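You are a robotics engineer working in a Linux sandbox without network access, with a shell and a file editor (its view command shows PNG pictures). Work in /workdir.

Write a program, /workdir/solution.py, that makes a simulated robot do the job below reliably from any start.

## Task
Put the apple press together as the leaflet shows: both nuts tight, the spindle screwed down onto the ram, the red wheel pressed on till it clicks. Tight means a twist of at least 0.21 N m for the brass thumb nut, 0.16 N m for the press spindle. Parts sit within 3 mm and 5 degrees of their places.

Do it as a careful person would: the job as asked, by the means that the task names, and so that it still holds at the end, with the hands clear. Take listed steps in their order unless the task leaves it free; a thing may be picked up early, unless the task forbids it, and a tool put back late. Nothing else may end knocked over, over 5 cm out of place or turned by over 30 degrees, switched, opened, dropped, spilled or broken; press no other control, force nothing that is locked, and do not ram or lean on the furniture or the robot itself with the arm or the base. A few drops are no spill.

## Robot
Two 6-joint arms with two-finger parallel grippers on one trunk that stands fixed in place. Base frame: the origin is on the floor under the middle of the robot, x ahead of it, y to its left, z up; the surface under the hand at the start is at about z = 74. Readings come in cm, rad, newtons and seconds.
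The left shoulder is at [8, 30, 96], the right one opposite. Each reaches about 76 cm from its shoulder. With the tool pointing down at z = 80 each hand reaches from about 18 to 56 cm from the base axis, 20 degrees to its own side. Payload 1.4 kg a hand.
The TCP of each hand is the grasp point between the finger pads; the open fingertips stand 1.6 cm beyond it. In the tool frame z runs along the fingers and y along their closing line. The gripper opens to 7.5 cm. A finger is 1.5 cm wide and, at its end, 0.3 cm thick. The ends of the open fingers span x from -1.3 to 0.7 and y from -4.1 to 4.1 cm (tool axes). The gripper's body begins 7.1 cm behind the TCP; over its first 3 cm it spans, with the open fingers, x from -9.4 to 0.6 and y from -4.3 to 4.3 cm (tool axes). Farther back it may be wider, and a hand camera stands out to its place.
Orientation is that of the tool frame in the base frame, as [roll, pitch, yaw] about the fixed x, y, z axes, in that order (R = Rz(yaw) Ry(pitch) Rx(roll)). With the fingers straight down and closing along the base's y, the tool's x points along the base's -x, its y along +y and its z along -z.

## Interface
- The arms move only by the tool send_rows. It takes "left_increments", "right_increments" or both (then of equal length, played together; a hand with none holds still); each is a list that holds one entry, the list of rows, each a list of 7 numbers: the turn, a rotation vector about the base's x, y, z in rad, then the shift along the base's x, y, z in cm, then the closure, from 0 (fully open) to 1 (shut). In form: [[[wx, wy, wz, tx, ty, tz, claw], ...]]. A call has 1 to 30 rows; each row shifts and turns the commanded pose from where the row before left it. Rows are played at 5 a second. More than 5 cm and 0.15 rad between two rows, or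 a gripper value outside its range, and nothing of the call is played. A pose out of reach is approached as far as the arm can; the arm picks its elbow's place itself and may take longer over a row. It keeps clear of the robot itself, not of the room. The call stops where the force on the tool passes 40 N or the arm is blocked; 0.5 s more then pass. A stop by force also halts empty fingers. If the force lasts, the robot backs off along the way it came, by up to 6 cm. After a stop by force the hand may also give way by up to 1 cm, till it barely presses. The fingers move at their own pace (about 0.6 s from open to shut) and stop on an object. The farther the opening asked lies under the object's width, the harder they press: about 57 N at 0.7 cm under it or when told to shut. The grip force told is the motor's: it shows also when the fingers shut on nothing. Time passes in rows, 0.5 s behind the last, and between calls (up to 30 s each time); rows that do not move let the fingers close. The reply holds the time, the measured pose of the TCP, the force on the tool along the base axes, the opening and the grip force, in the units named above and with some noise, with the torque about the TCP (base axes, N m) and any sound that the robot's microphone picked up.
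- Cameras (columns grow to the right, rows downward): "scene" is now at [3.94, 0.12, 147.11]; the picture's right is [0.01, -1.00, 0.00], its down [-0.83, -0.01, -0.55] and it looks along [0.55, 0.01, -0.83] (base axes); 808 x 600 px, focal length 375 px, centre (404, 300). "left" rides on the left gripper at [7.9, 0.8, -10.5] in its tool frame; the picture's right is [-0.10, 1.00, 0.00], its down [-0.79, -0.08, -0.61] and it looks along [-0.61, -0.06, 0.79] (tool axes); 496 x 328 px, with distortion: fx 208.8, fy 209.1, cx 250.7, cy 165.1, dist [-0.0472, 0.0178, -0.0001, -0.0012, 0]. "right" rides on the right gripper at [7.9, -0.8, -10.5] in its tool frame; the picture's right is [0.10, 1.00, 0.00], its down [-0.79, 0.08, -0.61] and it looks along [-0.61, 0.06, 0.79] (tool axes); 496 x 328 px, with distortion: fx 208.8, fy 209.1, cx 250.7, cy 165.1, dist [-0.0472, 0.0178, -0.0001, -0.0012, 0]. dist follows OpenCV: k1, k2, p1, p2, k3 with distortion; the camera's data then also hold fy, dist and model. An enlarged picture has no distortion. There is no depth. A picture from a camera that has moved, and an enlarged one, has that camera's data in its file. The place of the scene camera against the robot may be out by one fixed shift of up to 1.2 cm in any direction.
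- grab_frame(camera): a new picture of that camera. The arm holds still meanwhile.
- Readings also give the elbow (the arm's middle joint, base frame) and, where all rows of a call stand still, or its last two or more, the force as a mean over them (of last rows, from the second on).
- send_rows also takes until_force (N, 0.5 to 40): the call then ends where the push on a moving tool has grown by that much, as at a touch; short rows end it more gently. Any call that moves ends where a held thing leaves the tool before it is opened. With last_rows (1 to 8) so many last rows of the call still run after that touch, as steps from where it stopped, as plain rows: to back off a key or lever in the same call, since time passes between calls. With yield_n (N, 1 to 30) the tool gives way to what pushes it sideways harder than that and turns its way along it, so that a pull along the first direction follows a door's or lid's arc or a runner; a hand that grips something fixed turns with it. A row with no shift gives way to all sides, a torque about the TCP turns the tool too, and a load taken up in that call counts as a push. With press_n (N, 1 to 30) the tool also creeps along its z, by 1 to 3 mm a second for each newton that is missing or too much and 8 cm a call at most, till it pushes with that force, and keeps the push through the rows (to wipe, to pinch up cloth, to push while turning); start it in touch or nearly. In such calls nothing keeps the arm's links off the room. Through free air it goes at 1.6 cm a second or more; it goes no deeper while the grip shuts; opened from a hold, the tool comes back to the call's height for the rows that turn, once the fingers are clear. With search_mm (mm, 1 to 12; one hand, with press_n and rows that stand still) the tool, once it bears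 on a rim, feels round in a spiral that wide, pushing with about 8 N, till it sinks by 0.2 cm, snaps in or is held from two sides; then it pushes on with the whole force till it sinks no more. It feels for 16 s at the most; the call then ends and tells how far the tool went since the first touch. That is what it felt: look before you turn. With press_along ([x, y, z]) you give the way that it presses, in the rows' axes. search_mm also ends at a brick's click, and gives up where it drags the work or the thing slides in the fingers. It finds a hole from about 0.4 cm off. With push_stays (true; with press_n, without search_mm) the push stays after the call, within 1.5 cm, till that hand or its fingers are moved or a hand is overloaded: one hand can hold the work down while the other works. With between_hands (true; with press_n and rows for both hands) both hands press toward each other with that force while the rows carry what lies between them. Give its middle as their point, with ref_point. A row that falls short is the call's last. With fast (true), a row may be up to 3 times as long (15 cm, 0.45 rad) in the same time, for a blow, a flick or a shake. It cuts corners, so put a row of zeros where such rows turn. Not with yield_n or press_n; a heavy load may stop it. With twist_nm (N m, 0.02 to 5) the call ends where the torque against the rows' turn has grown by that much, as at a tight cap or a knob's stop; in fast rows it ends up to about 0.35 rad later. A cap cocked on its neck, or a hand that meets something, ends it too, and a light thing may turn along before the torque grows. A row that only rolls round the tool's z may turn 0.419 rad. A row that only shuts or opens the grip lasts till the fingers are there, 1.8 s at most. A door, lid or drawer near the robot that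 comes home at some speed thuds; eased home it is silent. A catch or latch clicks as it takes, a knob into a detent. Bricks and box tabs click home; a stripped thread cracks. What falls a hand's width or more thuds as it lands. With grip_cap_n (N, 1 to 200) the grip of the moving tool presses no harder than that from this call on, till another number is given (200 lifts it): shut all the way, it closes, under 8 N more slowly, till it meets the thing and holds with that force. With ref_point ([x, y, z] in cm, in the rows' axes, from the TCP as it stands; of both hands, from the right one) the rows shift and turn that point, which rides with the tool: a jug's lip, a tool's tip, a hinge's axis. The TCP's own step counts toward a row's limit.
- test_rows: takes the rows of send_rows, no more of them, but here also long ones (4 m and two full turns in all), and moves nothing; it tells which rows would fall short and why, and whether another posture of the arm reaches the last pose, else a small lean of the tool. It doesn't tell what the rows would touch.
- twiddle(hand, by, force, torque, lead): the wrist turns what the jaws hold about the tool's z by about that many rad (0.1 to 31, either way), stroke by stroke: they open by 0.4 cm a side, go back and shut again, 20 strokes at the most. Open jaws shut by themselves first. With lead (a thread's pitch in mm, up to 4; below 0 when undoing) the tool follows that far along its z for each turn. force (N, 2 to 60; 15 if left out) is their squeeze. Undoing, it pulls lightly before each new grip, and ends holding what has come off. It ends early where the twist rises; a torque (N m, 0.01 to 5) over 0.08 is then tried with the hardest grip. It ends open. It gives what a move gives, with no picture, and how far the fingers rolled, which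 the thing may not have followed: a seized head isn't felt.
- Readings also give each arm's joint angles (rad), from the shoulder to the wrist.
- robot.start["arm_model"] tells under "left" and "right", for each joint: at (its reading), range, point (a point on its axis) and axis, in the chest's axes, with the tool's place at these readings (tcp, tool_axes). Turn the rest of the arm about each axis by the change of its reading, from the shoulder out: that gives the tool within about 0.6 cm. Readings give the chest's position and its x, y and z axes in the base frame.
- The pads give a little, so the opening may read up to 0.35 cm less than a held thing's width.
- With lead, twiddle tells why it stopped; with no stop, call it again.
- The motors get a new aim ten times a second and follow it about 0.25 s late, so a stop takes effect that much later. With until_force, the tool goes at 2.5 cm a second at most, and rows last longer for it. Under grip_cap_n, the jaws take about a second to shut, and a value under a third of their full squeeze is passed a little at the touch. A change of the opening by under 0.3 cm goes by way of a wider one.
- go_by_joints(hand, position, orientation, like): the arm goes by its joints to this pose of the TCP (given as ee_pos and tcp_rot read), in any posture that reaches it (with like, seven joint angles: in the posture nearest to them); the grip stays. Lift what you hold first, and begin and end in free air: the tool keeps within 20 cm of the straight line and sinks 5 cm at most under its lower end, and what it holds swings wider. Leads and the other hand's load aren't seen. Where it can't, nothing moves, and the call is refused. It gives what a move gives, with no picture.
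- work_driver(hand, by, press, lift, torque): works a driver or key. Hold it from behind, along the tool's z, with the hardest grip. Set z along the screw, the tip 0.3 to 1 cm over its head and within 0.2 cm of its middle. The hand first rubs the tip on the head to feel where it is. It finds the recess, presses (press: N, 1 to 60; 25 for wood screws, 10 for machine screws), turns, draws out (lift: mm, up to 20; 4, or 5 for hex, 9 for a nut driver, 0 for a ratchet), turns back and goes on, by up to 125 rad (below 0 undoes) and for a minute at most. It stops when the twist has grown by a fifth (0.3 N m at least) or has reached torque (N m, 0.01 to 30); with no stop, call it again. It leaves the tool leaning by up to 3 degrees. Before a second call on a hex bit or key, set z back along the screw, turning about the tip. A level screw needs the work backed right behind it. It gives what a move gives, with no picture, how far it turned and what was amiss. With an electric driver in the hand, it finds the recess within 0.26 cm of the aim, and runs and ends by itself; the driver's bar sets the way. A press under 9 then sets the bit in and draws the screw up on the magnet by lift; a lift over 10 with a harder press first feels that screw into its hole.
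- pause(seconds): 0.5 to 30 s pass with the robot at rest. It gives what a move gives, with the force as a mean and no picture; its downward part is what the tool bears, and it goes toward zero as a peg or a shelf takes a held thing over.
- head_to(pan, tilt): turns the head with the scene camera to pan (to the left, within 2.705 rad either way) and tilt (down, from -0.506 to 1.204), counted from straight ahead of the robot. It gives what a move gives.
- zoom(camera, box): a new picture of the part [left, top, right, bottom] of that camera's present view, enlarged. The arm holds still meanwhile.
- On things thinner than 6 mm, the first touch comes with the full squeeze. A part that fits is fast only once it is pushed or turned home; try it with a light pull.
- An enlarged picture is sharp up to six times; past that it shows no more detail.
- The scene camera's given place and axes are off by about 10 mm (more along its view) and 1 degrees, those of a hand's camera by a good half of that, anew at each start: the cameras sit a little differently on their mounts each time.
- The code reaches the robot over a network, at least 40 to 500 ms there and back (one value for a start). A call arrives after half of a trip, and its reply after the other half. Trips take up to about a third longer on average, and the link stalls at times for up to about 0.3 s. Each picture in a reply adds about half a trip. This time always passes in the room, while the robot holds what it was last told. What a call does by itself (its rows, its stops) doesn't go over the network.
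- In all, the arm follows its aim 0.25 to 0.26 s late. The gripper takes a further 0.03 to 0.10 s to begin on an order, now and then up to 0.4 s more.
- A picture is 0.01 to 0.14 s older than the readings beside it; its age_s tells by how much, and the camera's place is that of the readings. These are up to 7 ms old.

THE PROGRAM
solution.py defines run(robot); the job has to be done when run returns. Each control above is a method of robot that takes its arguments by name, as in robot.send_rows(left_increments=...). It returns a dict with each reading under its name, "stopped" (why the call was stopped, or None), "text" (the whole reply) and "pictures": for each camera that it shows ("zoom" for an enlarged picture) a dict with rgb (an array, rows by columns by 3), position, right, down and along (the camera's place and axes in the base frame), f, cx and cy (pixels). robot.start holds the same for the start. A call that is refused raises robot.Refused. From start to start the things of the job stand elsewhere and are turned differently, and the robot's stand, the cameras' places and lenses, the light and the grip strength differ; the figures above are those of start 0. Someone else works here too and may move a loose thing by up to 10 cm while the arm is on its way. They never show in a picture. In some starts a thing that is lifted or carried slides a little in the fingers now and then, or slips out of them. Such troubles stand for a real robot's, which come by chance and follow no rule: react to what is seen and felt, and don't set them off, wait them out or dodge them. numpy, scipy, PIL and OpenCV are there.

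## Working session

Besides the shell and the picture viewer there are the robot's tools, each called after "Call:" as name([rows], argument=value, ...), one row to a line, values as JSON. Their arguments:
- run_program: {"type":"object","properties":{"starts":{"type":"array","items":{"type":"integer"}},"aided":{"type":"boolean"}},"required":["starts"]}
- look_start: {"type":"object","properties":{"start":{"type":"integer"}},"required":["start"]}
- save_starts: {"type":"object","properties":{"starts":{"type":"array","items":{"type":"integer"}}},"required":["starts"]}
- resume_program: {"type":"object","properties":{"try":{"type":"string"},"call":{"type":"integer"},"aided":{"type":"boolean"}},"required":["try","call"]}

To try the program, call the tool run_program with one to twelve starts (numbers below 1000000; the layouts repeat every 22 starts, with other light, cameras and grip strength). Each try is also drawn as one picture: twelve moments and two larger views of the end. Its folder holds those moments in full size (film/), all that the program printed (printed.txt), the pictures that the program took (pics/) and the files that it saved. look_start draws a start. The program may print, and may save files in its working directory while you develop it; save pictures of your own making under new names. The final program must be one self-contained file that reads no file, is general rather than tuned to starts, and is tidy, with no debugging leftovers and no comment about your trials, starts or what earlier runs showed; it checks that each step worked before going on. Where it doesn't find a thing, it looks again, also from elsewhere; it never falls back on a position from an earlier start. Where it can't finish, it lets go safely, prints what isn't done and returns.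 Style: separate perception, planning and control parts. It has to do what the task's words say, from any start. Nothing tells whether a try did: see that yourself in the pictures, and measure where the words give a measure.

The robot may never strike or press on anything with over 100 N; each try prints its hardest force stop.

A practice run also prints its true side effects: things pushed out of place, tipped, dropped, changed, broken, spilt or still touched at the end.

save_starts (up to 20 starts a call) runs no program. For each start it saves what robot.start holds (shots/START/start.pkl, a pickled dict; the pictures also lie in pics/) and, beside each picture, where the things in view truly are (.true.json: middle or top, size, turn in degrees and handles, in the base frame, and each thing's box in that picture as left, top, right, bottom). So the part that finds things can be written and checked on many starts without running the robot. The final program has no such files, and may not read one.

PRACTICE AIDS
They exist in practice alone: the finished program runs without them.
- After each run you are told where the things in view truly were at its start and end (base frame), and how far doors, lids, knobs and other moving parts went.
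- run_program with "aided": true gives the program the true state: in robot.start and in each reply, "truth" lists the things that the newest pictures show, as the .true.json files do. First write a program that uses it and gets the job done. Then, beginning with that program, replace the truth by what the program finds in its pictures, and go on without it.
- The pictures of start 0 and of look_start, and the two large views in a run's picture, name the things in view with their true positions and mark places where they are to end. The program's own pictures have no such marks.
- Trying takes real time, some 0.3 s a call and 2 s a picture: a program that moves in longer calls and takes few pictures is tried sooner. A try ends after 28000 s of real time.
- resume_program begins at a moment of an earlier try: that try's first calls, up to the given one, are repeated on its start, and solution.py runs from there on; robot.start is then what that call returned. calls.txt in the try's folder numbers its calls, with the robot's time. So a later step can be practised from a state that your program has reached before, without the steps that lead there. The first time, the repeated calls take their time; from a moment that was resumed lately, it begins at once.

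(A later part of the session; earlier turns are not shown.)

```bash
cd /workdir; cat src/70_arm.py src/75_sight.py src/60_calibration.py src/55_world.py
```

```text
# =============================================================================
# Control of the arms
# =============================================================================

FULL_WIDTH = 7.5
PINCH = np.array([0.1, 0, 0.95])


def line_between(a, b, shift=1.0, turn=0.08, about=(0, 0, 0)):
    """Poses from a (left out) to b, with a point of the tool on a straight line."""
    pivot = pose(about)
    step = step_between(a @ pivot, b @ pivot)
    count = int(np.ceil(max(np.linalg.norm(step[:3]) / turn, np.linalg.norm(step[3:]) / shift, 1e-6)))
    return np.array([stepped(a @ pivot, step * (k + 1) / count) @ inv(pivot) for k in range(count)])


class Arm:
    """One arm: its readings, the estimate of where its hand truly is, and its moves."""

    ROW_TURN, ROW_SHIFT = 0.145, 4.8
    STIFFNESS = np.array([8000, 8000, 8000, 1000, 1000, 1000])
    FRICTION = DEG * np.array([0.3, 0.85, 0.5, 0.4, 0.38, 0.38])
    SHAKE = (1.1, -1, 0.9, -0.8, 0.7, -0.6, 0.5, -0.4, 0.3, 0, 0)

    def __init__(self, rig, name, start):
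        self.rig, self.name, self.side = rig, name, 1 if name == "left" else -1
        self.chain = Chain(start["arm_model"][name], np.array(start["chest position"]))
        self.calibration = Calibration(self.chain)
        self.hand = Body(name + " hand", palm_solids(self.side))
        self.fingers = [Body("finger", finger_solids(sign), parent=self.hand) for sign in (-1, 1)]
        self.carriages = [Body("carriage", carriage_solids(sign, sign == self.side), parent=finger)
                          for sign, finger in zip((-1, 1), self.fingers)]
        self.command = self.read_pose(start)
        self.mount = inv(self.command) @ camera_pose(start["pictures"][name])
        self.camera = Camera(name, start["pictures"][name], self.mount, self.hand)
        self.bias, self.bias_count = np.zeros(6), np.zeros(6)
        self.claw, self.held, self.grasp, self.hold_width, self.borne = 0.0, None, None, 0.0, 0.0
        self.read, self.slack = self.chain.inverse(self.command)[0], np.zeros(6)
        self.take(start)

    # -- state ----------------------------------------------------------------

    def read_pose(self, reply):
        return pose(reply[self.name + "_ee_pos"], Rotation.from_euler("xyz", reply[self.name + "_tcp_rot"]).as_matrix())

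    def take(self, reply):
        self.width, self.joints = float(reply[self.name + "_width"]), list(reply[self.name + "_joint angles"])
        self.force, self.torque = np.array(reply[self.name + "_ft_force"]), np.array(reply[self.name + "_wrist_torque"])
        for sign, finger in zip((-1, 1), self.fingers):
            finger.local = pose(Y * sign * self.width / 2)
        self.take_pose(self.read_pose(reply))

    def take_pose(self, reading):
        read = self.chain.inverse(reading)[0]
        moved = np.linalg.norm(step_between(self.chain.forward(self.read), reading) * (10, 10, 10, 1, 1, 1))
        if moved > 0.05:
            self.calibration.fade(min(0.12 + moved / 12, 1))
            self.slack = np.clip(self.slack + (read - self.read) / (0.17 * DEG), -1, 1)
        self.reading, self.read = reading, read
        self.slack = np.where(np.abs(self.lead) > 0.25 * DEG, np.sign(self.lead), self.slack)
        self.estimate()

    def estimate(self):
        self.hand.local = self.calibration.tool(self.read, self.slack)
        self.hand.cov = self.calibration.doubt(self.read, self.slack)

    @property
    def pose(self):
        return self.hand.pose

    @property
    def q(self):
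        return self.calibration.angles(self.read, self.slack)

    @property
    def aim(self):
        return self.chain.inverse(self.command)[0]

    @property
    def lead(self):
        """How far each joint's aim is ahead of the middle of the band in which friction holds it."""
        return self.aim - self.read - self.resting(self.read)

    def bodies(self):
        shoulder, elbow, wrist, flange = self.calibration.links(self.q)[0]
        links = Body("links", [rod(shoulder, elbow, 6), rod(elbow, wrist, 5.5), rod(wrist, flange, 5)])
        return [self.hand, links] + self.fingers + self.carriages

    def near_sight_line(self, eye, points):
        """Whether the arm may hide some points from an eye."""
        corners = [*self.calibration.links(self.q)[0], self.pose[:3, 3]]
        along = np.vstack([np.linspace(a, b, 5) for a, b in zip(corners, corners[1:])] + [self.camera.position])
        return np.linalg.norm(np.cross(along[:, None] - eye, unit(points - eye)), axis=-1).min() < 10

    def angles_for(self, poses):
        """Joint angles for poses near the present one, with all that is known of the errors here."""
        return self.calibration.inverse(poses)[0] - self.calibration.inverse(self.pose)[0] + self.q

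    def slopes(self, q, point):
        """Turn of the tool and shift of one of its points for a unit turn of each joint."""
        q = q + self.calibration.state[Calibration.OFFSET]
        slopes = self.chain.jacobian(q)
        slopes[3:] += np.cross(slopes[:3].T, self.chain.forward(q)[:3, :3] @ point).T
        return slopes

    def yielding(self, q, force, point, torque=(0, 0, 0)):
        """How far the joints give way when a point of the tool exerts a force (N) and a torque (N cm)."""
        return self.slopes(q, point).T @ np.concatenate([torque, force]) / self.STIFFNESS

    def resting(self, q):
        """The offset of the aim at which the joints bear the arm and its load with no help from friction."""
        if self.held is None:
            return self.bias
        middle = apply(inv(self.pose), self.held.bounds()[0])
        return self.bias + self.yielding(q, Z * self.borne * WEIGHTS[self.held.kind], middle)

    # -- moves ----------------------------------------------------------------

    def rows_to(self, aims):
        """Rows that lead the command through the aims (joint angles), rounded as the robot rounds them."""
        rows, command = [], self.command
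        for aim in aims:
            start = self.chain.inverse(command)[0]
            for count in itertools.count(1):
                poses = [command, *self.chain.forward(np.linspace(start, aim, count + 1)[1:])]
                steps = np.array([step_between(a, b) for a, b in zip(poses, poses[1:])])
                if np.linalg.norm(steps[:, :3], axis=1).max() < self.ROW_TURN \
                        and np.linalg.norm(steps[:, 3:], axis=1).max() < self.ROW_SHIFT:
                    break
            for target in poses[1:]:
                step = step_between(command, target)
                rows.append([*step[:3].round(4), *step[3:].round(2), self.claw])
                command = stepped(command, np.array(rows[-1][:6]))
        return rows

    def aims_along(self, path):
        """Aims that run ahead of a path by as much as friction and load hold the joints back."""
        lead = np.clip(self.lead, -self.FRICTION, self.FRICTION)
        aims = []
        for before, after in zip([self.q, *path], path):
            lead = np.clip(lead + (after - before) * self.FRICTION / (0.08 * DEG), -self.FRICTION, self.FRICTION)
            aims.append(after + lead + self.resting(after))
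        return aims

    def play(self, aims, **options):
        """Lead the command through some aims; gives the reason if that was stopped."""
        return self.rig.play({self: self.rows_to(aims)}, **options)

    def follow(self, path, **options):
        return self.play(self.aims_along(path), **options)

    def travel(self, path, width=None):
        """Follow a path through free air, and learn from where the joints come to rest."""
        last_leg = path[-1] - (path[-3] if len(path) > 2 else self.q)
        rows = self.rows_to(self.aims_along(path))
        if width is not None:
            self.claw = 1 - width / FULL_WIDTH
            rows.append([0] * 6 + [self.claw])
        stopped = self.rig.play({self: rows})
        if not stopped and (self.held is None or WEIGHTS[self.held.kind] < 0.5):
            telling = np.abs(last_leg) > 0.6 * DEG
            self.bias_count += telling
            surprise = np.clip(self.lead - np.sign(last_leg) * self.FRICTION, -0.8 * DEG, 0.8 * DEG)
            self.bias = self.bias + telling * surprise / np.minimum(self.bias_count + 1, 8)
        return stopped

    def slide_to(self, target, shift=1.0):
        return self.follow(self.angles_for(line_between(self.pose, target, shift, about=PINCH)))

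    def slide(self, offset, shift=1.0):
        return self.slide_to(shifted(self.pose, offset), shift)

    def relax(self):
        """Take all push out of the joints."""
        return self.play([self.read + self.resting(self.read)])

    def error(self, target, point):
        """The turn, and the shift of a point of the tool, that are still wanting to a target."""
        return step_between(self.pose @ pose(point), target @ pose(point))

    def anchor(self):
        """Set the command anew, to where the arm stands, after a stop has left it unknown."""
        command = self.chain.forward(self.read + self.resting(self.read))
        try:
            reply = self.rig.robot.go_by_joints(hand=self.name, position=command[:3, 3].tolist(), like=self.joints,
                                                orientation=Rotation.from_matrix(command[:3, :3]).as_euler("xyz").tolist())
        except self.rig.robot.Refused:
            return
        self.command = self.read_pose(reply) if reply["stopped"] else command
        self.rig.take(reply)

    def shake_to(self, aim):
        """Shake the wrist less and less about an aim, so that friction leaves it near there."""
        return self.play([aim + DEG * np.array([0, 0, 0, 1, 1, 1]) * size for size in self.SHAKE])

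    def settle_to(self, aim):
        """Rise a little and come down on an aim anew, shaking the other joints; small moves would stick and jump."""
        lead, lift = self.FRICTION * (0, 1, 1, 0, 0, 0), DEG * np.array([0, 0.65, 0.5, 0, 0, 0])
        shake = DEG * np.array([0.5, 0, 0, 1, 1, 1])
        return self.play([aim + shake * size + lead * (1 if k > 2 else -1) - lift * ramp(k, 8, 2) for k, size in enumerate(self.SHAKE)])

    def set_width(self, width, **options):
        self.claw = float(np.clip(1 - width / FULL_WIDTH, 0, 1))
        return self.rig.play({self: [[0] * 6 + [self.claw]]}, **options)


class Rig:
    """The robot with its two arms."""

    def __init__(self, robot):
        self.robot = robot
        self.arms = self.left, self.right = [Arm(self, name, robot.start) for name in ("left", "right")]
        self.sounds = ""

    def other(self, arm):
        return self.right if arm is self.left else self.left

    def take(self, reply):
        self.sounds += "".join(line for line in reply["text"].splitlines() if line.startswith("heard"))
        for arm in self.arms:
            arm.take(reply)

    def play(self, rows, **options):
        """Play rows for one arm or both; gives the reason if they were stopped."""
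        length = max(len(own) for own in rows.values())
        for first in range(0, length, 30):
            batch = {arm: np.array((own + [[0] * 6 + [arm.claw]] * length)[first:min(first + 30, length)], float)
                     for arm, own in rows.items()}
            reply = self.robot.send_rows(**{arm.name + "_increments": [own.tolist()] for arm, own in batch.items()}, **options)
            for arm, own in batch.items():
                arm.command = arm.read_pose(reply) if reply["stopped"] else functools.reduce(stepped, own[:, :6], arm.command)
            self.take(reply)
            if reply["stopped"]:
                return reply["stopped"]
        return None


# =============================================================================
# Perception: looking with the cameras
# =============================================================================

class Sight:
    """Takes pictures and fits the world model to them."""

    def __init__(self, rig, world):
        self.rig, self.world = rig, world
        self.head = None

    def bodies(self):
        return [self.world.table] + self.world.parts + [body for arm in self.rig.arms for body in arm.bodies()]

    def unhidden(self, eye, points, *except_for):
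        """Which of some points no standing body hides from an eye."""
        return cast(self.world.obstacles(*except_for), eye, unit(points - eye))[0] > np.linalg.norm(points - eye, axis=1)

    def _zoom(self, name, frame):
        return self.rig.robot.zoom(camera=name, box=[float(value) for value in frame])["pictures"]["zoom"]

    def aim_head(self, pan, tilt):
        """Turn the head; gives a first panorama from there."""
        self.rig.take(self.rig.robot.head_to(pan=pan, tilt=tilt))
        self.head = Camera("scene", self.rig.robot.start["pictures"]["scene"], np.eye(4))
        return self.panorama(first=True)

    def panorama(self, first=False):
        """The whole table, put together from six enlarged pictures of the head camera."""
        tile = self.head.size / 3
        tiles = [[self._zoom("scene", [*corner, *(corner + tile)]) for corner in tile * [(k, row) for k in range(3)]]
                 for row in (0.4, 1.4)]
        view = View(dict(tiles[0][0], rgb=np.vstack([np.hstack([t["rgb"] for t in row]) for row in tiles])), self.head)
        if first:
            self.head.local = camera_pose(tiles[0][0])
            self.head.balance(view, grid((38, 80), (-50, 50), 1.5))
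        return view

    def head_view(self, points, border=1.0):
        return View(self._zoom("scene", self.head.frame_round(points, border, 6)), self.head)

    def hand_view(self, arm, points=None, border=1.0):
        frame = [0, 0, *arm.camera.size] if points is None else arm.camera.frame_round(points, border, 4)
        picture = self._zoom(arm.name, frame)
        reading = camera_pose(picture) @ inv(arm.mount)
        if np.linalg.norm(reading[:3, 3] - arm.reading[:3, 3]) > 0.07:
            arm.take_pose(reading)
        return View(picture, arm.camera)

    def fit_mount(self, arm):
        """Find where the camera truly sits on the hand, from the outlines of the fingers."""
        tips = [apply(finger.pose, [(0.7, 0, 1.5), (0.9, 0, -4)]) for finger in arm.fingers]
        view = self.hand_view(arm, np.vstack(tips), 1.5)
        fit = Fit([view], arm.fingers, self.bodies(), [arm.camera], passes=4)
        good = min(fit.support.values()) > 0.5
        if good:
            arm.camera.cov = fit.covariance(arm.camera) + spread(0.15, 0.03)
        else:
            fit.undo()
        return good

    def fix(self, arm, views, landmarks, loose=(), before=None, needed=0.5):
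        """Fit the hand's pose and the loose things to the views; keeps the result only if the pictures bear it out."""
        fit = Fit(views, [*landmarks, *loose], self.bodies(), [arm.hand, *loose])
        fit.good = all(fit.support[body] > needed and fit.seen[body] > 12 for body in loose) \
            and (not landmarks or any(fit.support[body] > needed and fit.seen[body] > 30 for body in landmarks))
        if not fit.good:
            fit.undo()
            return fit
        if before:
            fit.recall(*before)
        for body in loose:
            body.cov = fit.covariance(body) + spread(0.1, 0.02)
        arm.calibration.learn(arm.read, arm.slack, arm.pose, fit.covariance(arm.hand))
        arm.estimate()
        return fit


# =============================================================================
# Calibration: from the motors' readings to the true pose of a tool
# =============================================================================

class Calibration:
    """A Kalman filter over an arm's errors, fed with what its hand camera sees.

    Its state holds the joints' offsets, their sag under load and their play,
    an error of the base and of the tool, and a rest that fades as the arm moves.
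    """

    OFFSET, SAG, PLAY, BASE, TOOL, REST = (slice(k, k + 6) for k in range(0, 36, 6))
    REST_COV = spread(0.15, 0.08)

    def __init__(self, chain):
        self.chain = chain
        self.state = np.zeros(36)
        self.state[self.PLAY] = -DEG * np.array([0.16, 0.05, 0.05, 0.06, 0.07, 0.04])
        joints = DEG * np.array([2, 2, 2, 3, 3, 3, 0, 0.05, 0.08, 0.4, 0.4, 0, 0.07, 0.04, 0.04, 0.05, 0.05, 0.03])
        self.cov = block_diag(np.diag(joints ** 2), spread((0.5, 0.5, 0), 1.3), spread(0.5, 0.2), self.REST_COV)
        self.usual_load = self.load(np.array([0, 0.4, 1.5, 0.6, 0, 0]))

    def load(self, q):
        """Torque of the arm's own weight at each joint, in N m."""
        points, r = self.chain.frames(q)
        axes = np.array([Z, r[1][:, 1], r[2][:, 1], r[3][:, 1], -r[4][:, 0], r[5][:, 2]])
        centres = np.array([points[0], (points[1] + points[2]) / 2, (points[2] + points[3]) / 2,
                            points[3] + r[3] @ (-3, 0, 5), points[4] + 2 * r[4][:, 2], points[5] + 8 * r[5][:, 2]])
        weights = np.outer([0, 0.137, 0.098, 0.044, 0.039, 0.069], -Z)
        return np.array([axes[j] @ np.cross(centres[j:] - points[j], weights[j:]).sum(0) for j in range(6)])

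    def _mountings(self):
        base, tool = self.state[self.BASE], self.state[self.TOOL]
        return shifted(turned(np.eye(4), base[:3], self.chain.origin), base[3:]), stepped(np.eye(4), tool)

    def forward(self, q):
        """Tool poses at joint angles, without the small errors that depend on load and motion."""
        base, tool = self._mountings()
        return base @ self.chain.forward(q + self.state[self.OFFSET]) @ tool

    def inverse(self, tools):
        """Joint angles for tool poses, and how far they keep from the limits."""
        base, tool = self._mountings()
        q, stretch = self.chain.inverse(inv(base) @ tools @ inv(tool))
        read = q - self.state[self.OFFSET]
        return read, np.minimum(np.minimum(stretch, self.chain.margin(read)), self.chain.margin(q) + 0.02)

    def links(self, q):
        """Shoulder, elbow, wrist and flange, and the rotation of the wrist's link."""
        points, r = self.chain.frames(q + self.state[self.OFFSET])
        return [apply(self._mountings()[0], p) for p in points[1:5]], r[3]

    def angles(self, read, slack):
        """The angles behind the joints' play; slack tells on which side of it each motor lies."""
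        return read + self.state[self.PLAY] * slack

    def tool(self, read, slack):
        q = self.angles(read, slack) + self.state[self.SAG] * (self.load(read) - self.usual_load)
        return stepped(self.forward(q), self.state[self.REST])

    def _slopes(self, read, slack):
        joints = self.chain.jacobian(read + self.state[self.OFFSET])
        tool = self.forward(read)
        base = np.eye(6)
        base[3:, :3] = np.cross(np.eye(3), tool[:3, 3] - self.chain.origin).T
        return np.hstack([joints, joints * (self.load(read) - self.usual_load), joints * slack, base,
                          block_diag(tool[:3, :3], tool[:3, :3]), np.eye(6)])

    def doubt(self, read, slack):
        slopes = self._slopes(read, slack)
        return slopes @ self.cov @ slopes.T

    def fade(self, share):
        """Forget a share of the rest."""
        keep = np.ones(36)
        keep[self.REST] = np.sqrt(1 - share)
        self.state *= keep
        self.cov *= np.outer(keep, keep)
        self.cov[self.REST, self.REST] += share * self.REST_COV

    def learn(self, read, slack, seen, seen_cov):
        """Take in a tool pose that was fitted with this filter's doubt as its prior."""
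        slopes, prior = self._slopes(read, slack), self.doubt(read, slack)
        gain = self.cov @ slopes.T @ np.linalg.inv(prior)
        for _ in range(2):
            self.state += gain @ step_between(self.tool(read, slack), seen)
        self.cov -= gain @ (prior - seen_cov) @ gain.T
        self.cov = (self.cov + self.cov.T) / 2


# =============================================================================
# The world model
# =============================================================================

FIXTURES = ("press", "rack", "block", "leaflet")
STAVE_PLAY = 0.15


class Setback(Exception):
    """A step did not go as planned; it may be tried again after a fresh look."""


class Part(Body):
    """One thing on the table. It is fitted if it is where it is to stay, and askew if it rests in no regular way."""

    def __init__(self, kind, where, name=None, cov=None):
        super().__init__(name or kind, SHAPES.get(kind, []), where, cov=cov)
        self.kind = kind
        self.fitted, self.askew, self.merit = kind in FIXTURES, False, 0.0


def distances(body, points, limit):
    """Distance from each point to a body; where it is more than limit, only that is certain."""
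    solids = BULK.get(body.name, body.solids)
    local = apply(inv(body.pose), points)
    low, high = np.min([s.low for s in solids], 0), np.max([s.high for s in solids], 0)
    result = np.maximum(low - local, local - high).max(1)
    near = np.flatnonzero(result < limit)
    if len(near):
        result[near] = np.min([solid.distance(local[near]) for solid in solids], 0)
    return result + (STAVE_PLAY if body.name == "stave" else 0)


def clearance(obstacles, points, radii, enough=3.0):
    """The least gap between the obstacles and each set of spheres (points: sets x spheres x 3)."""
    flat = points.reshape(-1, 3)
    radii = np.broadcast_to(radii, points.shape[:-1]).ravel()
    gaps = np.full(len(flat), float(enough))
    floor = flat[:, 2] - radii - enough
    for body in obstacles:
        middle, reach = body.bounds()
        near = np.flatnonzero(floor < middle[2] + reach[2])
        near = near[np.all(np.abs(flat[near, :2] - middle[:2]) < reach[:2] + (radii[near] + enough)[:, None], 1)]
        if len(near):
            gaps[near] = np.minimum(gaps[near], distances(body, flat[near], radii[near] + enough) - radii[near])
    return gaps.reshape(points.shape[:-1]).min(-1)


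class World:
    """Everything that is known to stand on the table."""

    def __init__(self):
        self.table = Part("table", pose(Z * TABLE_TOP))
        self.parts = []
        self.floor = np.zeros((0, 3))

    def all(self, kind):
        return [part for part in self.parts if part.kind == kind]

    def one(self, kind):
        return next(iter(self.all(kind)), None)

    def loose(self, kind=None):
        return [part for part in self.parts if not part.fitted and kind in (None, part.kind)]

    def free_slots(self):
        """The poses that staves would have in the rack's empty slots."""
        slots = [self.one("rack").pose @ pose(slot) for slot in RACK_SLOTS]
        return [slot for slot in slots if all(np.linalg.norm(stave.position - slot[:3, 3]) > 2 for stave in self.all("stave"))]

    def obstacles(self, *except_for):
        """The bodies that stand still, that is, are in no hand."""
        return [body for body in self.parts if body.parent is None and body not in except_for]

    def resting_poses(self, kind):
        """Poses in which a part could stand on the open table, other parts not considered, or in the rack."""
        size = np.linalg.norm(part_outline(kind).points[:, :2], axis=1).max() + 1.5
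        spots = grid((24, 68), (-60, 60), 4.0)
        rims = (spots[:, None] + circle(size, 12)).reshape(-1, 3)
        spots = spots[(KDTree(self.floor).query(rims)[0] < 1).reshape(len(spots), -1).all(1)]
        poses = [upright(*spot, yaw) for spot in spots for yaw in np.arange(0, max(PERIODS[kind] - DEG, DEG), 30 * DEG)]
        return np.array(poses + (self.free_slots() if kind == "stave" else []))
```

```bash
cd /workdir; cat src/50_models.py src/57_search.py; cat ov.py mont.py dev/t43.py
```

```text
# =============================================================================
# Shapes of the parts (origin: middle of the underside) and of the grippers
# =============================================================================

TABLE_TOP = 74.0
RING_TOP, POCKET_FLOOR, POCKET_RADIUS = 6.0, 4.0, 5.6
POST_Y, POST_TOP, STUD_TOP = 10.8, 17.5, 21.7
STAVE_LENGTH, HOOP_HEIGHT, BEAM_HEIGHT, BUSH_TOP = 10.0, 1.6, 2.6, 3.2
RAM_HEIGHT, NUT_HEIGHT, HEX_BOTTOM, HEX_TOP, PIN_TOP = 9.8, 1.7, 7.3, 8.95, 10.3
RACK_TOP = 2.8
LEAFLET_LEAN = pose((0, 0, 0.2), rot(Y * 31 * DEG))
LEAFLET_REDS = [(16.3, 4.6), (15.3, 5), (14.3, 4.6), (-12.6, 5.7), (-12.6, 4.2), (-11.9, 5), (-13.3, 5), (-8.9, 6.4), (-8.9, 3.4),
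                (-16.3, 6.4), (-16.3, 3.4), (2.6, 8), (0.3, 2.5), (4.8, 3.9), (13.2, 20), (17.9, 21.6), (15.3, 20.5)]
RACK_SLOTS = [(x, y, 0.6) for x in (-5.2, 0, 5.2) for y in (-6.3, -2.1, 2.1, 6.3)]


def press_frame():
    """Tray, spout, feet and posts of the base."""
    solids = [Tube(RED, 8.58, 3.0, 5.2, 8.1), Tube(RED, 8.2, 3.0, 3.6), box(RED, (-11.6, -8.1), (-1.08, 1.08), (3.3, 4.68))]
    for side in (-1, 1):
        at = pose((0, side * POST_Y, 0))
        solids += [Tube(STEEL, 0.79, 3.73, POST_TOP - 0.04, at=at), Tube(STEEL, 0.38, POST_TOP - 0.04, STUD_TOP - 0.04, at=at),
                   box(RED, (-1.85, 1.85), (side * 8.1, side * 12.54), (0, 3.73)),
                   box(RED, (-6.89, 6.89), (side * 9.29, side * 12.54), (0, 0.63))]
    return solids


def press_ring():
    """The ring of twelve pockets round the steel plate."""
    top, slope, slot = RING_TOP - 0.05, np.tan(15 * DEG), 1.235
    solids = [prism(STEEL, circle(5.08 / np.cos(15 * DEG), 12, 15 * DEG), top - 0.05, top),
              prism(RED, circle(5.07 / np.cos(15 * DEG), 12, 15 * DEG), 3.5, top - 0.05)]
    wall = [(r, side * slope * r) for r in (6.14, 6.76) for side in (-1, 1)]
    wedge = [(slot / slope, slot), (6.16, slot), rot(Z * 30 * DEG) @ (6.16, -slot, 0)]
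    for number in range(12):
        solids += [prism(RED, outline, 3.5, top, upright(0, 0, 0, number * 30 * DEG)) for outline in (wall, wedge)]
    return solids


def hoop_solids(material, lip=None):
    top = HOOP_HEIGHT - 0.07
    solids = [Tube(material, 6.61, 0, top, 6.35)]
    solids += [box(material, (side * 6.56, side * 9.0), (-0.48, 0.48), (0, top)) for side in (-1, 1)]
    return solids + ([Tube(material, 6.59, top - 0.1, top - 0.001, lip)] if lip else [])


def beam_solids():
    top = BEAM_HEIGHT - 0.05
    holes = [Tube(BLACK, 0.47, top, top + 0.005, at=pose((side * POST_Y, 0, 0))) for side in (-1, 1)]
    return [box(WOOD, (-12.8, 12.8), (-1.8, 1.8), (0, top)), Tube(BRASS, 1.48, top, BUSH_TOP - 0.08, 0.775)] + holes


SHAPES = {
    "table": [box(TABLE, (15, 110), (-85, 85), (-4, 0))],
    "press": press_frame() + press_ring(),
    "leaflet": [box(ROOM, (0, 0.3), (-21, 21), (0, 30), LEAFLET_LEAN)],
    "rack": [box(WOOD, (-7.17, 7.17), (-9.24, 9.24), (0, RACK_TOP))],
    "block": [box(WOOD, (-2.2, 2.2), (-2.2, 2.2), (0, 3.3)), Tube(BLACK, 0.65, 3.3, 3.305)],
    "stave": [box(WOOD, (-0.495, 0.495), (-1.18, 1.18), (0.01, STAVE_LENGTH - 0.02), bevel=0.12)],
    "black hoop": hoop_solids(BLACK),
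    "flanged hoop": hoop_solids(STEEL, 5.2),
    "ram": [Tube(WOOD, 4.89, 0, 1.4), Tube(WOOD, 1.48, 1.4, 9.2), Tube(BRASS, 1.16, 9.2, RAM_HEIGHT - 0.08)],
    "beam": beam_solids(),
    "nut": [Tube(BRASS, 1.545, 0.57, NUT_HEIGHT - 0.08), Tube(BRASS, 1.47, 0.5, NUT_HEIGHT, 0.47), Tube(BRASS, 0.885, 0.04, 0.5)],
    "spindle": [Tube(STEEL, 0.54, 0, 3.4), Tube(STEEL, 0.68, 3.4, HEX_BOTTOM),
                prism(STEEL, circle(1.38 / np.cos(30 * DEG), 6), HEX_BOTTOM, HEX_TOP - 0.04),
                Tube(STEEL, 0.55, HEX_TOP - 0.04, PIN_TOP - 0.06)],
    "wheel": [Tube(RED, 3.98, 0, 0.79), Tube(RED, 1.59, 0.79, 2.36)],
}
BULK = {"press": press_frame() + [Tube(RED, 6.95, 0, RING_TOP)],
        "leaflet": [Hull(ROOM, [(x, y, z) for y in (-21.5, 21.5) for x, z in ((-0.7, 0), (15, 26.8), (17, 26.8), (17, 0))])]}
# The least turn about its upright axis after which a thing looks the same; 0 for a round one.
PERIODS = {"press": 360 * DEG, "leaflet": 360 * DEG, "rack": 180 * DEG, "block": 90 * DEG, "stave": 180 * DEG,
           "black hoop": 180 * DEG, "flanged hoop": 180 * DEG, "beam": 180 * DEG, "spindle": 60 * DEG, "ram": 0, "nut": 0, "wheel": 0}
WEIGHTS = {"stave": 0.17, "black hoop": 1.8, "flanged hoop": 2.1, "ram": 1.3, "beam": 2.0, "nut": 0.9, "spindle": 1.5, "wheel": 1.5}


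def lying(kind, turn):
    """How a thing rests on a table after a turn (rotation vector in degrees), with its middle over the origin."""
    where = pose(rotation=rot(np.multiply(turn, DEG)))
    points = apply(where, np.vstack([solid.edges(1e3 * Z, 0.2)[0] for solid in SHAPES[kind]]))
    return shifted(where, -np.append((points.min(0) + points.max(0))[:2] / 2, points[:, 2].min()))


FALLEN = {kind: [lying(kind, turn) for turn in turns] for kind, turns in {
    "stave": [(0, 90, 0), (90, 0, 0)], "black hoop": [], "flanged hoop": [(180, 0, 0)], "ram": [(0, 113.5, 0)],
    "beam": [(90, 0, 0)], "nut": [(0, 90, 0), (180, 0, 0)], "spindle": [(0, 83.5, 0)], "wheel": [(180, 0, 0)]}.items()}

# Cross-sections of a finger: z, inner y, outer y, front x inside and outside, back x.
FINGER = np.array([(1.5, 0.0, 0.288, 0.7, 0.74, -0.49), (-1.0, 0.057, 0.75, 0.91, 0.65, -2.68),
                   (-5.47, 0.38, 2.547, 0.894, 0.69, -6.85), (-6.32, 0.514, 2.35, 0.62, 0.75, -8.7)])
ROLL_AXIS = -4.4
CAMERA_BOX = np.array([9.05, 0.9, -11.95])


def finger_solids(sign):
    sections = [[(front, sign * inner, z), (edge, sign * outer, z), (back, sign * inner, z), (back + 0.03, sign * outer * 0.97, z)]
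                for z, inner, outer, front, edge, back in FINGER]
    return [Hull(ROBOT, a + b) for a, b in zip(sections, sections[1:])]


def carriage_solids(sign, in_front):
    slide = (-1.75, 0.62) if in_front else (-9.4, -7.0)
    return [box(ROBOT, (-8.7, 0.62), (sign * 0.5, sign * 2.35), (-7.5, -6.32)),
            box(ROBOT, slide, (-sign * 3.48, sign * 0.5), (-7.5, -6.32))]


def palm_solids(side):
    return [box(ROBOT, (-9.3, 0.3), (-4.15, 4.15), (-9.0, -7.4)), Tube(ROBOT, 2.85, -19, -9, at=pose((ROLL_AXIS, 0, 0))),
            box(ROBOT, (-9.45, -6.9), (-1.45, 1.45), (-12, -9)),
            Tube(ROBOT, 1.6, -1.6, 1.6, at=pose(CAMERA_BOX * (1, side, 1))),
            rod(np.array([-1, 0.2 * side, -12]), CAMERA_BOX * (1, side, 1), 0.7)]


class Outline:
    """Spheres that stand for a moving thing in clearance checks."""

    def __init__(self, spheres):
        spheres = np.array(spheres, float).reshape(-1, 4)
        self.points, self.radii = spheres[:, :3], spheres[:, 3]

    def __add__(self, other):
        return Outline(np.column_stack([np.vstack([self.points, other.points]), np.append(self.radii, other.radii)]))

    def moved(self, where):
        return Outline(np.column_stack([apply(where, self.points), self.radii]))

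    def grown(self, margin):
        return Outline(np.column_stack([self.points, self.radii + margin]))


def string_of(a, b, radius, spacing):
    """Spheres in a row from a to b."""
    count = int(np.ceil(np.linalg.norm(np.subtract(b, a)) / spacing)) + 1
    return [(*point, radius) for point in np.linspace(a, b, count)]


@functools.lru_cache(maxsize=None)
def gripper_outline(side, width):
    """The gripper at an opening. The parts far from the fingertips carry a wider margin."""
    spheres = []
    for z in (1.38, 0.9, 0.4, -0.1, -0.6, -1.2, -1.9, -2.7, -3.6, -4.5, -5.4, -6.8):
        inner, outer, front, _, back = (np.interp(-z, -FINGER[:, 0], FINGER[:, k]) for k in range(1, 6))
        radius = (outer - inner) / 2
        for sign in (-1, 1):
            y = sign * (width / 2 + inner + radius)
            spheres += string_of((front - 0.7 * radius, y, z), (back + 0.7 * radius, y, z),
                                 radius + 0.04 * max(-z - 1, 0), max(1.3 * radius, 0.45))
    slide = max(4.15, width / 2 + 2.3) - 1.0
    for x in (-8.5, -6.4, -4.4, -2.4, -0.3):
        spheres += string_of((x, -3.2, -8.0), (x, 3.2, -8.0), 1.5, 1.7)
    for x in (-8.5, -0.3):
        spheres += string_of((x, -slide, -7.2), (x, slide, -7.2), 1.3, 1.3)
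    camera = CAMERA_BOX * (1, side, 1)
    spheres += string_of((ROLL_AXIS, 0, -11), (ROLL_AXIS, 0, -17), 3.6, 2.1) + [(-8.2, 0, -10.6, 2.6), (*camera, 2.2)]
    return Outline(spheres + string_of((-1, 0.2 * side, -12), camera, 1.1, 1.3))


@functools.lru_cache(maxsize=None)
def part_outline(kind):
    eye = np.array([0, 0, 1e3])
    points = np.vstack([solid.edges(eye, 0.9)[0] for solid in SHAPES[kind]])
    if kind in ("ram", "spindle"):
        points = np.vstack([points, [sphere[:3] for sphere in string_of((0, 0, 0), (0, 0, 9), 0, 1)]])
    return Outline(np.column_stack([points, np.zeros(len(points))]))


# =============================================================================
# Perception: finding things anywhere on the table
# =============================================================================

def grid(xs, ys, step, height=TABLE_TOP):
    x, y = np.meshgrid(np.arange(xs[0], xs[1] + 1e-6, step), np.arange(ys[0], ys[1] + 1e-6, step))
    return np.column_stack([x.ravel(), y.ravel(), np.full(x.size, height)])


def disc(radius):
    return cv2.getStructuringElement(cv2.MORPH_ELLIPSE, (2 * radius + 1, 2 * radius + 1))


@functools.lru_cache(maxsize=None)
def marks_of(kind):
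    """Points on a thing and the material that a picture from above shows at each."""
    if kind == "leaflet":
        return apply(LEAFLET_LEAN, [(0, y, z) for y, z in LEAFLET_REDS]), np.full(len(LEAFLET_REDS), RED)
    bodies = [Body(kind, SHAPES[kind])] + [Body("stave", SHAPES["stave"], pose(slot)) for slot in RACK_SLOTS if kind == "rack"]
    middle, reach = bodies[0].bounds()
    random = np.random.default_rng(0)
    points, materials = [], []
    for eye in middle + circle(40, 6) + 55 * Z:
        aims = middle + reach * random.uniform(-1, 1, (300, 3))
        if "hoop" in kind:
            aims[:20] = [random.uniform(lug.low, lug.high) for lug in SHAPES[kind][1:3] * 10]
        rays = unit(aims - eye)
        depth, material = cast(bodies, eye, rays)[:2]
        chosen = np.isfinite(depth) & ((material == RED) | (kind != "press"))
        points.append(eye + rays[chosen] * (depth[chosen, None] + 0.1))
        materials.append(material[chosen])
    order = random.permutation(sum(map(len, points)))[:160]
    return np.vstack(points)[order], np.concatenate(materials)[order]


class Clues:
    """What a view shows of each material that the known bodies don't account for."""

    STEP = 2

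    def __init__(self, view):
        self.view = view
        size = tuple(int(n) for n in view.size // self.STEP)
        smooth = cv2.GaussianBlur(view.image.mean(2), (0, 0), 1.1)
        slope = np.hypot(cv2.Sobel(smooth, cv2.CV_32F, 1, 0), cv2.Sobel(smooth, cv2.CV_32F, 0, 1)) / 8
        busy = cv2.resize(ramp(slope, 0.011, 0.022), size, interpolation=cv2.INTER_AREA)
        busy = cv2.morphologyEx(cv2.dilate(busy, disc(1)), cv2.MORPH_CLOSE, disc(3))
        colours = cv2.resize(view.image, size, interpolation=cv2.INTER_AREA)
        self.odds = material_odds(colours)
        self.odds[ROOM] = self.odds[ROBOT] = 1
        self.grey = self.odds[TABLE].copy()
        self.odds[TABLE] *= (1 - busy) * ramp(np.ptp(colours, axis=2), 0.12, 0.07) * ramp(colours.mean(2), 0.35, 0.5)
        self.shown = self.odds[:BLACK + 1].copy()
        self.shown[STEEL] *= np.maximum(busy, ramp(colours.mean(2), 0.6, 0.5))
        self.depth = np.full(size[::-1], np.inf)
        self.table = self._table_outline()
        self.known = np.where(self.table, TABLE, ROOM)
        self.gains = None

    def _table_outline(self):
        plain = cv2.morphologyEx((self.odds[TABLE] > 0.6).astype(np.uint8), cv2.MORPH_OPEN, disc(4))
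        count, labels, sizes, _ = cv2.connectedComponentsWithStats(plain)
        points = grid((38, 80), (-50, 50), 1.5)
        votes = np.bincount(labels[self._cells(points[self.view.shows(points)])[0]], minlength=count)
        votes[0] = 0
        outline = np.zeros_like(plain)
        if votes.any():
            table = np.isin(labels, np.flatnonzero(votes > 0.03 * votes.max()))
            cv2.fillConvexPoly(outline, cv2.convexHull(cv2.findNonZero(table.astype(np.uint8))), 1)
        return outline > 0

    def _cells(self, points):
        pixels, depth = self.view.project(points)
        cells = np.clip((pixels + 0.5) / self.STEP, 0, np.array(self.depth.shape[::-1]) - 1).astype(int)
        return (cells[..., 1], cells[..., 0]), np.where(np.all(np.abs(pixels + 0.5 - (cells + 0.5) * self.STEP) < 2, -1), depth, np.inf)

    def explain(self, bodies):
        eye, along = self.view.camera.position, self.view.camera.pose[:3, 2]
        for body in bodies:
            (rows, columns), _ = self._cells(corners_of(body))
            window = np.s_[rows.min():rows.max() + 1, columns.min():columns.max() + 1]
            rows, columns = np.mgrid[window]
            rays = self.view.rays((np.column_stack([columns.ravel(), rows.ravel()]) + 0.5) * self.STEP - 0.5)
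            depth, material = cast([body], eye, rays)[:2]
            depth = (depth * np.abs(rays @ along)).reshape(rows.shape)
            self.known[window] = np.where(depth < self.depth[window], material.reshape(rows.shape), self.known[window])
            self.depth[window] = np.minimum(depth, self.depth[window])
        self.gains = None

    def gain(self, points, materials):
        """From 1, where a point would explain something new, to -1, where the picture speaks against it."""
        if self.gains is None:
            explained = np.max([cv2.dilate((self.known == m).astype(np.uint8), disc(3)) * odds for m, odds in enumerate(self.odds)], 0)
            standing = np.isfinite(self.depth).astype(np.uint8)
            explained = np.maximum(explained, (cv2.dilate(standing, disc(6)) - standing) * self.grey)
            self.gains = self.shown * (1 - explained) - 0.8 * (1 - self.shown)
        cells, depth = self._cells(points)
        return np.where((depth > 3) & (depth < self.depth[cells] + 0.3), self.gains[(materials, *cells)], 0)

    def on_table(self, points):
        """Whether some points lie on the table, with nothing unknown on them."""
        cells, depth = self._cells(points)
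        plain = (self.odds[TABLE][cells] > 0.5) | (cv2.dilate(np.isfinite(self.depth).astype(np.uint8), disc(6))[cells] > 0)
        return np.isfinite(depth) & self.table[cells] & plain


def likely_poses(clues, kind, rest, places, count):
    """The places and yaws at which a thing, resting in some way, explains the most, with their scores."""
    points, materials = marks_of(kind)
    points = apply(rest, points)
    period = PERIODS[kind] if rest[2, 2] > 0.99 else 2 * np.pi
    size = np.linalg.norm(points[:, :2], axis=1).max()
    yaws = np.arange(0, max(period, 1e-6), np.clip(0.9 / size, 3 * DEG, 30 * DEG))

    def scores(spots, turns, chosen):
        turned_points = np.einsum("nij,pj->npi", rot(np.outer(yaws, Z)), points[chosen]).astype(np.float32)
        where = places[spots, None].astype(np.float32) + turned_points[turns]
        return sum(clue.gain(where, materials[chosen]).mean(1) for clue in clues)

    spots, turns = (index.ravel() for index in np.mgrid[:len(places), :len(yaws)])
    for used, kept in ((4, 40000), (16, 2000), (160, 2000)):
        score = scores(spots, turns, slice(used))
        best = np.argsort(-score)[:kept]
        spots, turns, score = spots[best], turns[best], score[best]
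    found = []
    while len(found) < count and len(score) and score[0] > 0.08:
        found.append((score[0], upright(*places[spots[0]], yaws[turns[0]]) @ rest))
        apart = (np.linalg.norm(places[spots] - places[spots[0]], axis=1) > max(1.2, 0.3 * size)) \
            | (np.abs(wrap(yaws[turns] - yaws[turns[0]], max(period, 1e-6))) > 25 * DEG)
        spots, turns, score = spots[apart], turns[apart], score[apart]
    return found


def resting_spread(part, shift, turn):
    """Covariance of a thing that can only slide and turn on what it stands on."""
    if part.askew:
        return spread(max(turn, 2), max(shift, 0.2))
    is_round = not PERIODS[part.kind] and tilt_of(part.pose) < 0.1
    return spread((0.05, 0.05, 0 if is_round else turn), (shift, shift, 0.01))


def find(kind, clues, bodies, places, rests=(np.eye(4),), count=4):
    """The best fitting thing of a kind that the clues hold, or None."""
    guesses = sorted((guess for rest in rests for guess in likely_poses(clues, kind, rest, places, count)), key=lambda g: -g[0])
    best, best_merit = None, 0
    for score, where in guesses[:2 * count]:
        if score < 0.45 * guesses[0][0] or best_merit > 1.25 * score + 0.5:
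            break
        part = Part(kind, where)
        part.cov = resting_spread(part, 0.5, 12 if kind == "spindle" else 7)
        fit = Fit([clue.view for clue in clues], [part], bodies + [part], [part], passes=2)
        points, materials = marks_of(kind)
        score = sum(clue.gain(apply(part.pose, points), materials).mean() for clue in clues)
        part.merit = score + fit.support[part]
        if score > 0.12 and fit.support[part] > 0.55 and fit.seen[part] > 12 and part.merit > best_merit:
            best, best_merit = part, part.merit
    return best
import sys,glob,cv2
from mont import mont
d=sorted(glob.glob('/workdir/runs/%03d_*'%int(sys.argv[1])))[0] if sys.argv[1]!='last' else sorted(glob.glob('/workdir/runs/*'))[-1]
fs=sorted(glob.glob(d+'/ov_*.jpg'))
if len(sys.argv)>2:
    ids=[]
    for a in sys.argv[2:]:
        if ':' in a: lo,hi=a.split(':');ids+=list(range(len(fs)))[int(lo or 0):int(hi) if hi else None]
        else: ids.append(int(a))
    fs=[fs[i] for i in ids]
ims=[cv2.imread(f) for f in fs];ims=[cv2.resize(i,(437,324),interpolation=cv2.INTER_AREA) if i.shape[0]>400 and len(ims)>4 else i for i in ims]
mont(ims,'/workdir/v/a.png',3 if len(ims)>4 else 2)
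import sys, cv2, numpy as np
def mont(files,out,cols=2,crop=None,scale=1.0,label=True):
    ims=[]
    for f in files:
        im=cv2.imread(f) if isinstance(f,str) else f.copy()
        if crop: im=im[crop[1]:crop[3],crop[0]:crop[2]]
        if scale!=1: im=cv2.resize(im,None,fx=scale,fy=scale,interpolation=cv2.INTER_CUBIC if scale>1 else cv2.INTER_AREA)
        im=np.ascontiguousarray(im)
        if label and isinstance(f,str): cv2.putText(im,'/'.join(f.split('/')[-3:]).replace('/pics','').replace('.png',''),(3,14),0,0.45,(0,255,255),1)
        ims.append(im)
    h=max(i.shape[0] for i in ims); w=max(i.shape[1] for i in ims)
    rows=(len(ims)+cols-1)//cols
    M=np.zeros((h*rows,w*cols,3),np.uint8)
    for k,i in enumerate(ims):
        M[k//cols*h:k//cols*h+i.shape[0],k%cols*w:k%cols*w+i.shape[1]]=i
    cv2.imwrite(out,M)
if __name__=='__main__':
    mont(sys.argv[4:],sys.argv[1],int(sys.argv[2]),scale=float(sys.argv[3]))
from t30 import *
def world(n):
    W=pickle.load(open('/workdir/dev/world%d.pkl'%n,'rb'))
    for s in W.all('stave'): s.attach(None)
    for p in W.parts+[W.table]: p.solids=SHAPES[p.kind]
    return W
def gs(g): return 'w%.1f/%d@%s'%(g.width,g.lean,','.join('%.1f'%v for v in apply(g.tool,PINCH)))
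if __name__=='__main__':
  for n in map(int,sys.argv[1:]):
    W=world(n);rig=Rig(Fake(n));P=Planner(rig,W);pr=W.one('press');t=time.time()
    print('==',n,pr.position[:2].round(0),round(yaw_of(pr.pose)/DEG))
    for s,seat in zip(W.all('stave'),stave_seats(pr)): s.local=seat.where;s.fitted=True
    for seat in other_seats(pr):
        ps=[p for p in W.all(seat.kind) if not p.fitted]
        if not ps: print(seat.kind,'missing');continue
        p=ps[0];out=[]
        for arm in rig.arms:
            put=P.choices(arm,p,seat);get=P.choices(arm,p,source_of(p))
            b=max(put,key=lambda g:put[g].rating+g.merit,default=None);c=max(get,key=lambda g:get[g].rating+g.merit,default=None)
            out.append('%s put %d %s get %d %s'%(arm.name[0],len(put),'%s %.1f'%(gs(b),put[b].rating) if b else '-',len(get),'%.1f'%get[c].rating if c else '-'))
        m=P.direct(ps,seat)
        print('%-12s'%seat.kind,p.position[:2].round(0),round(yaw_of(p.pose)/DEG),' | '.join(out),'=>',(m.arm.name[0],round(m.rating,1)) if m else None)
        p=m.part if m else p
        p.local=seat.where;p.fitted=True
```

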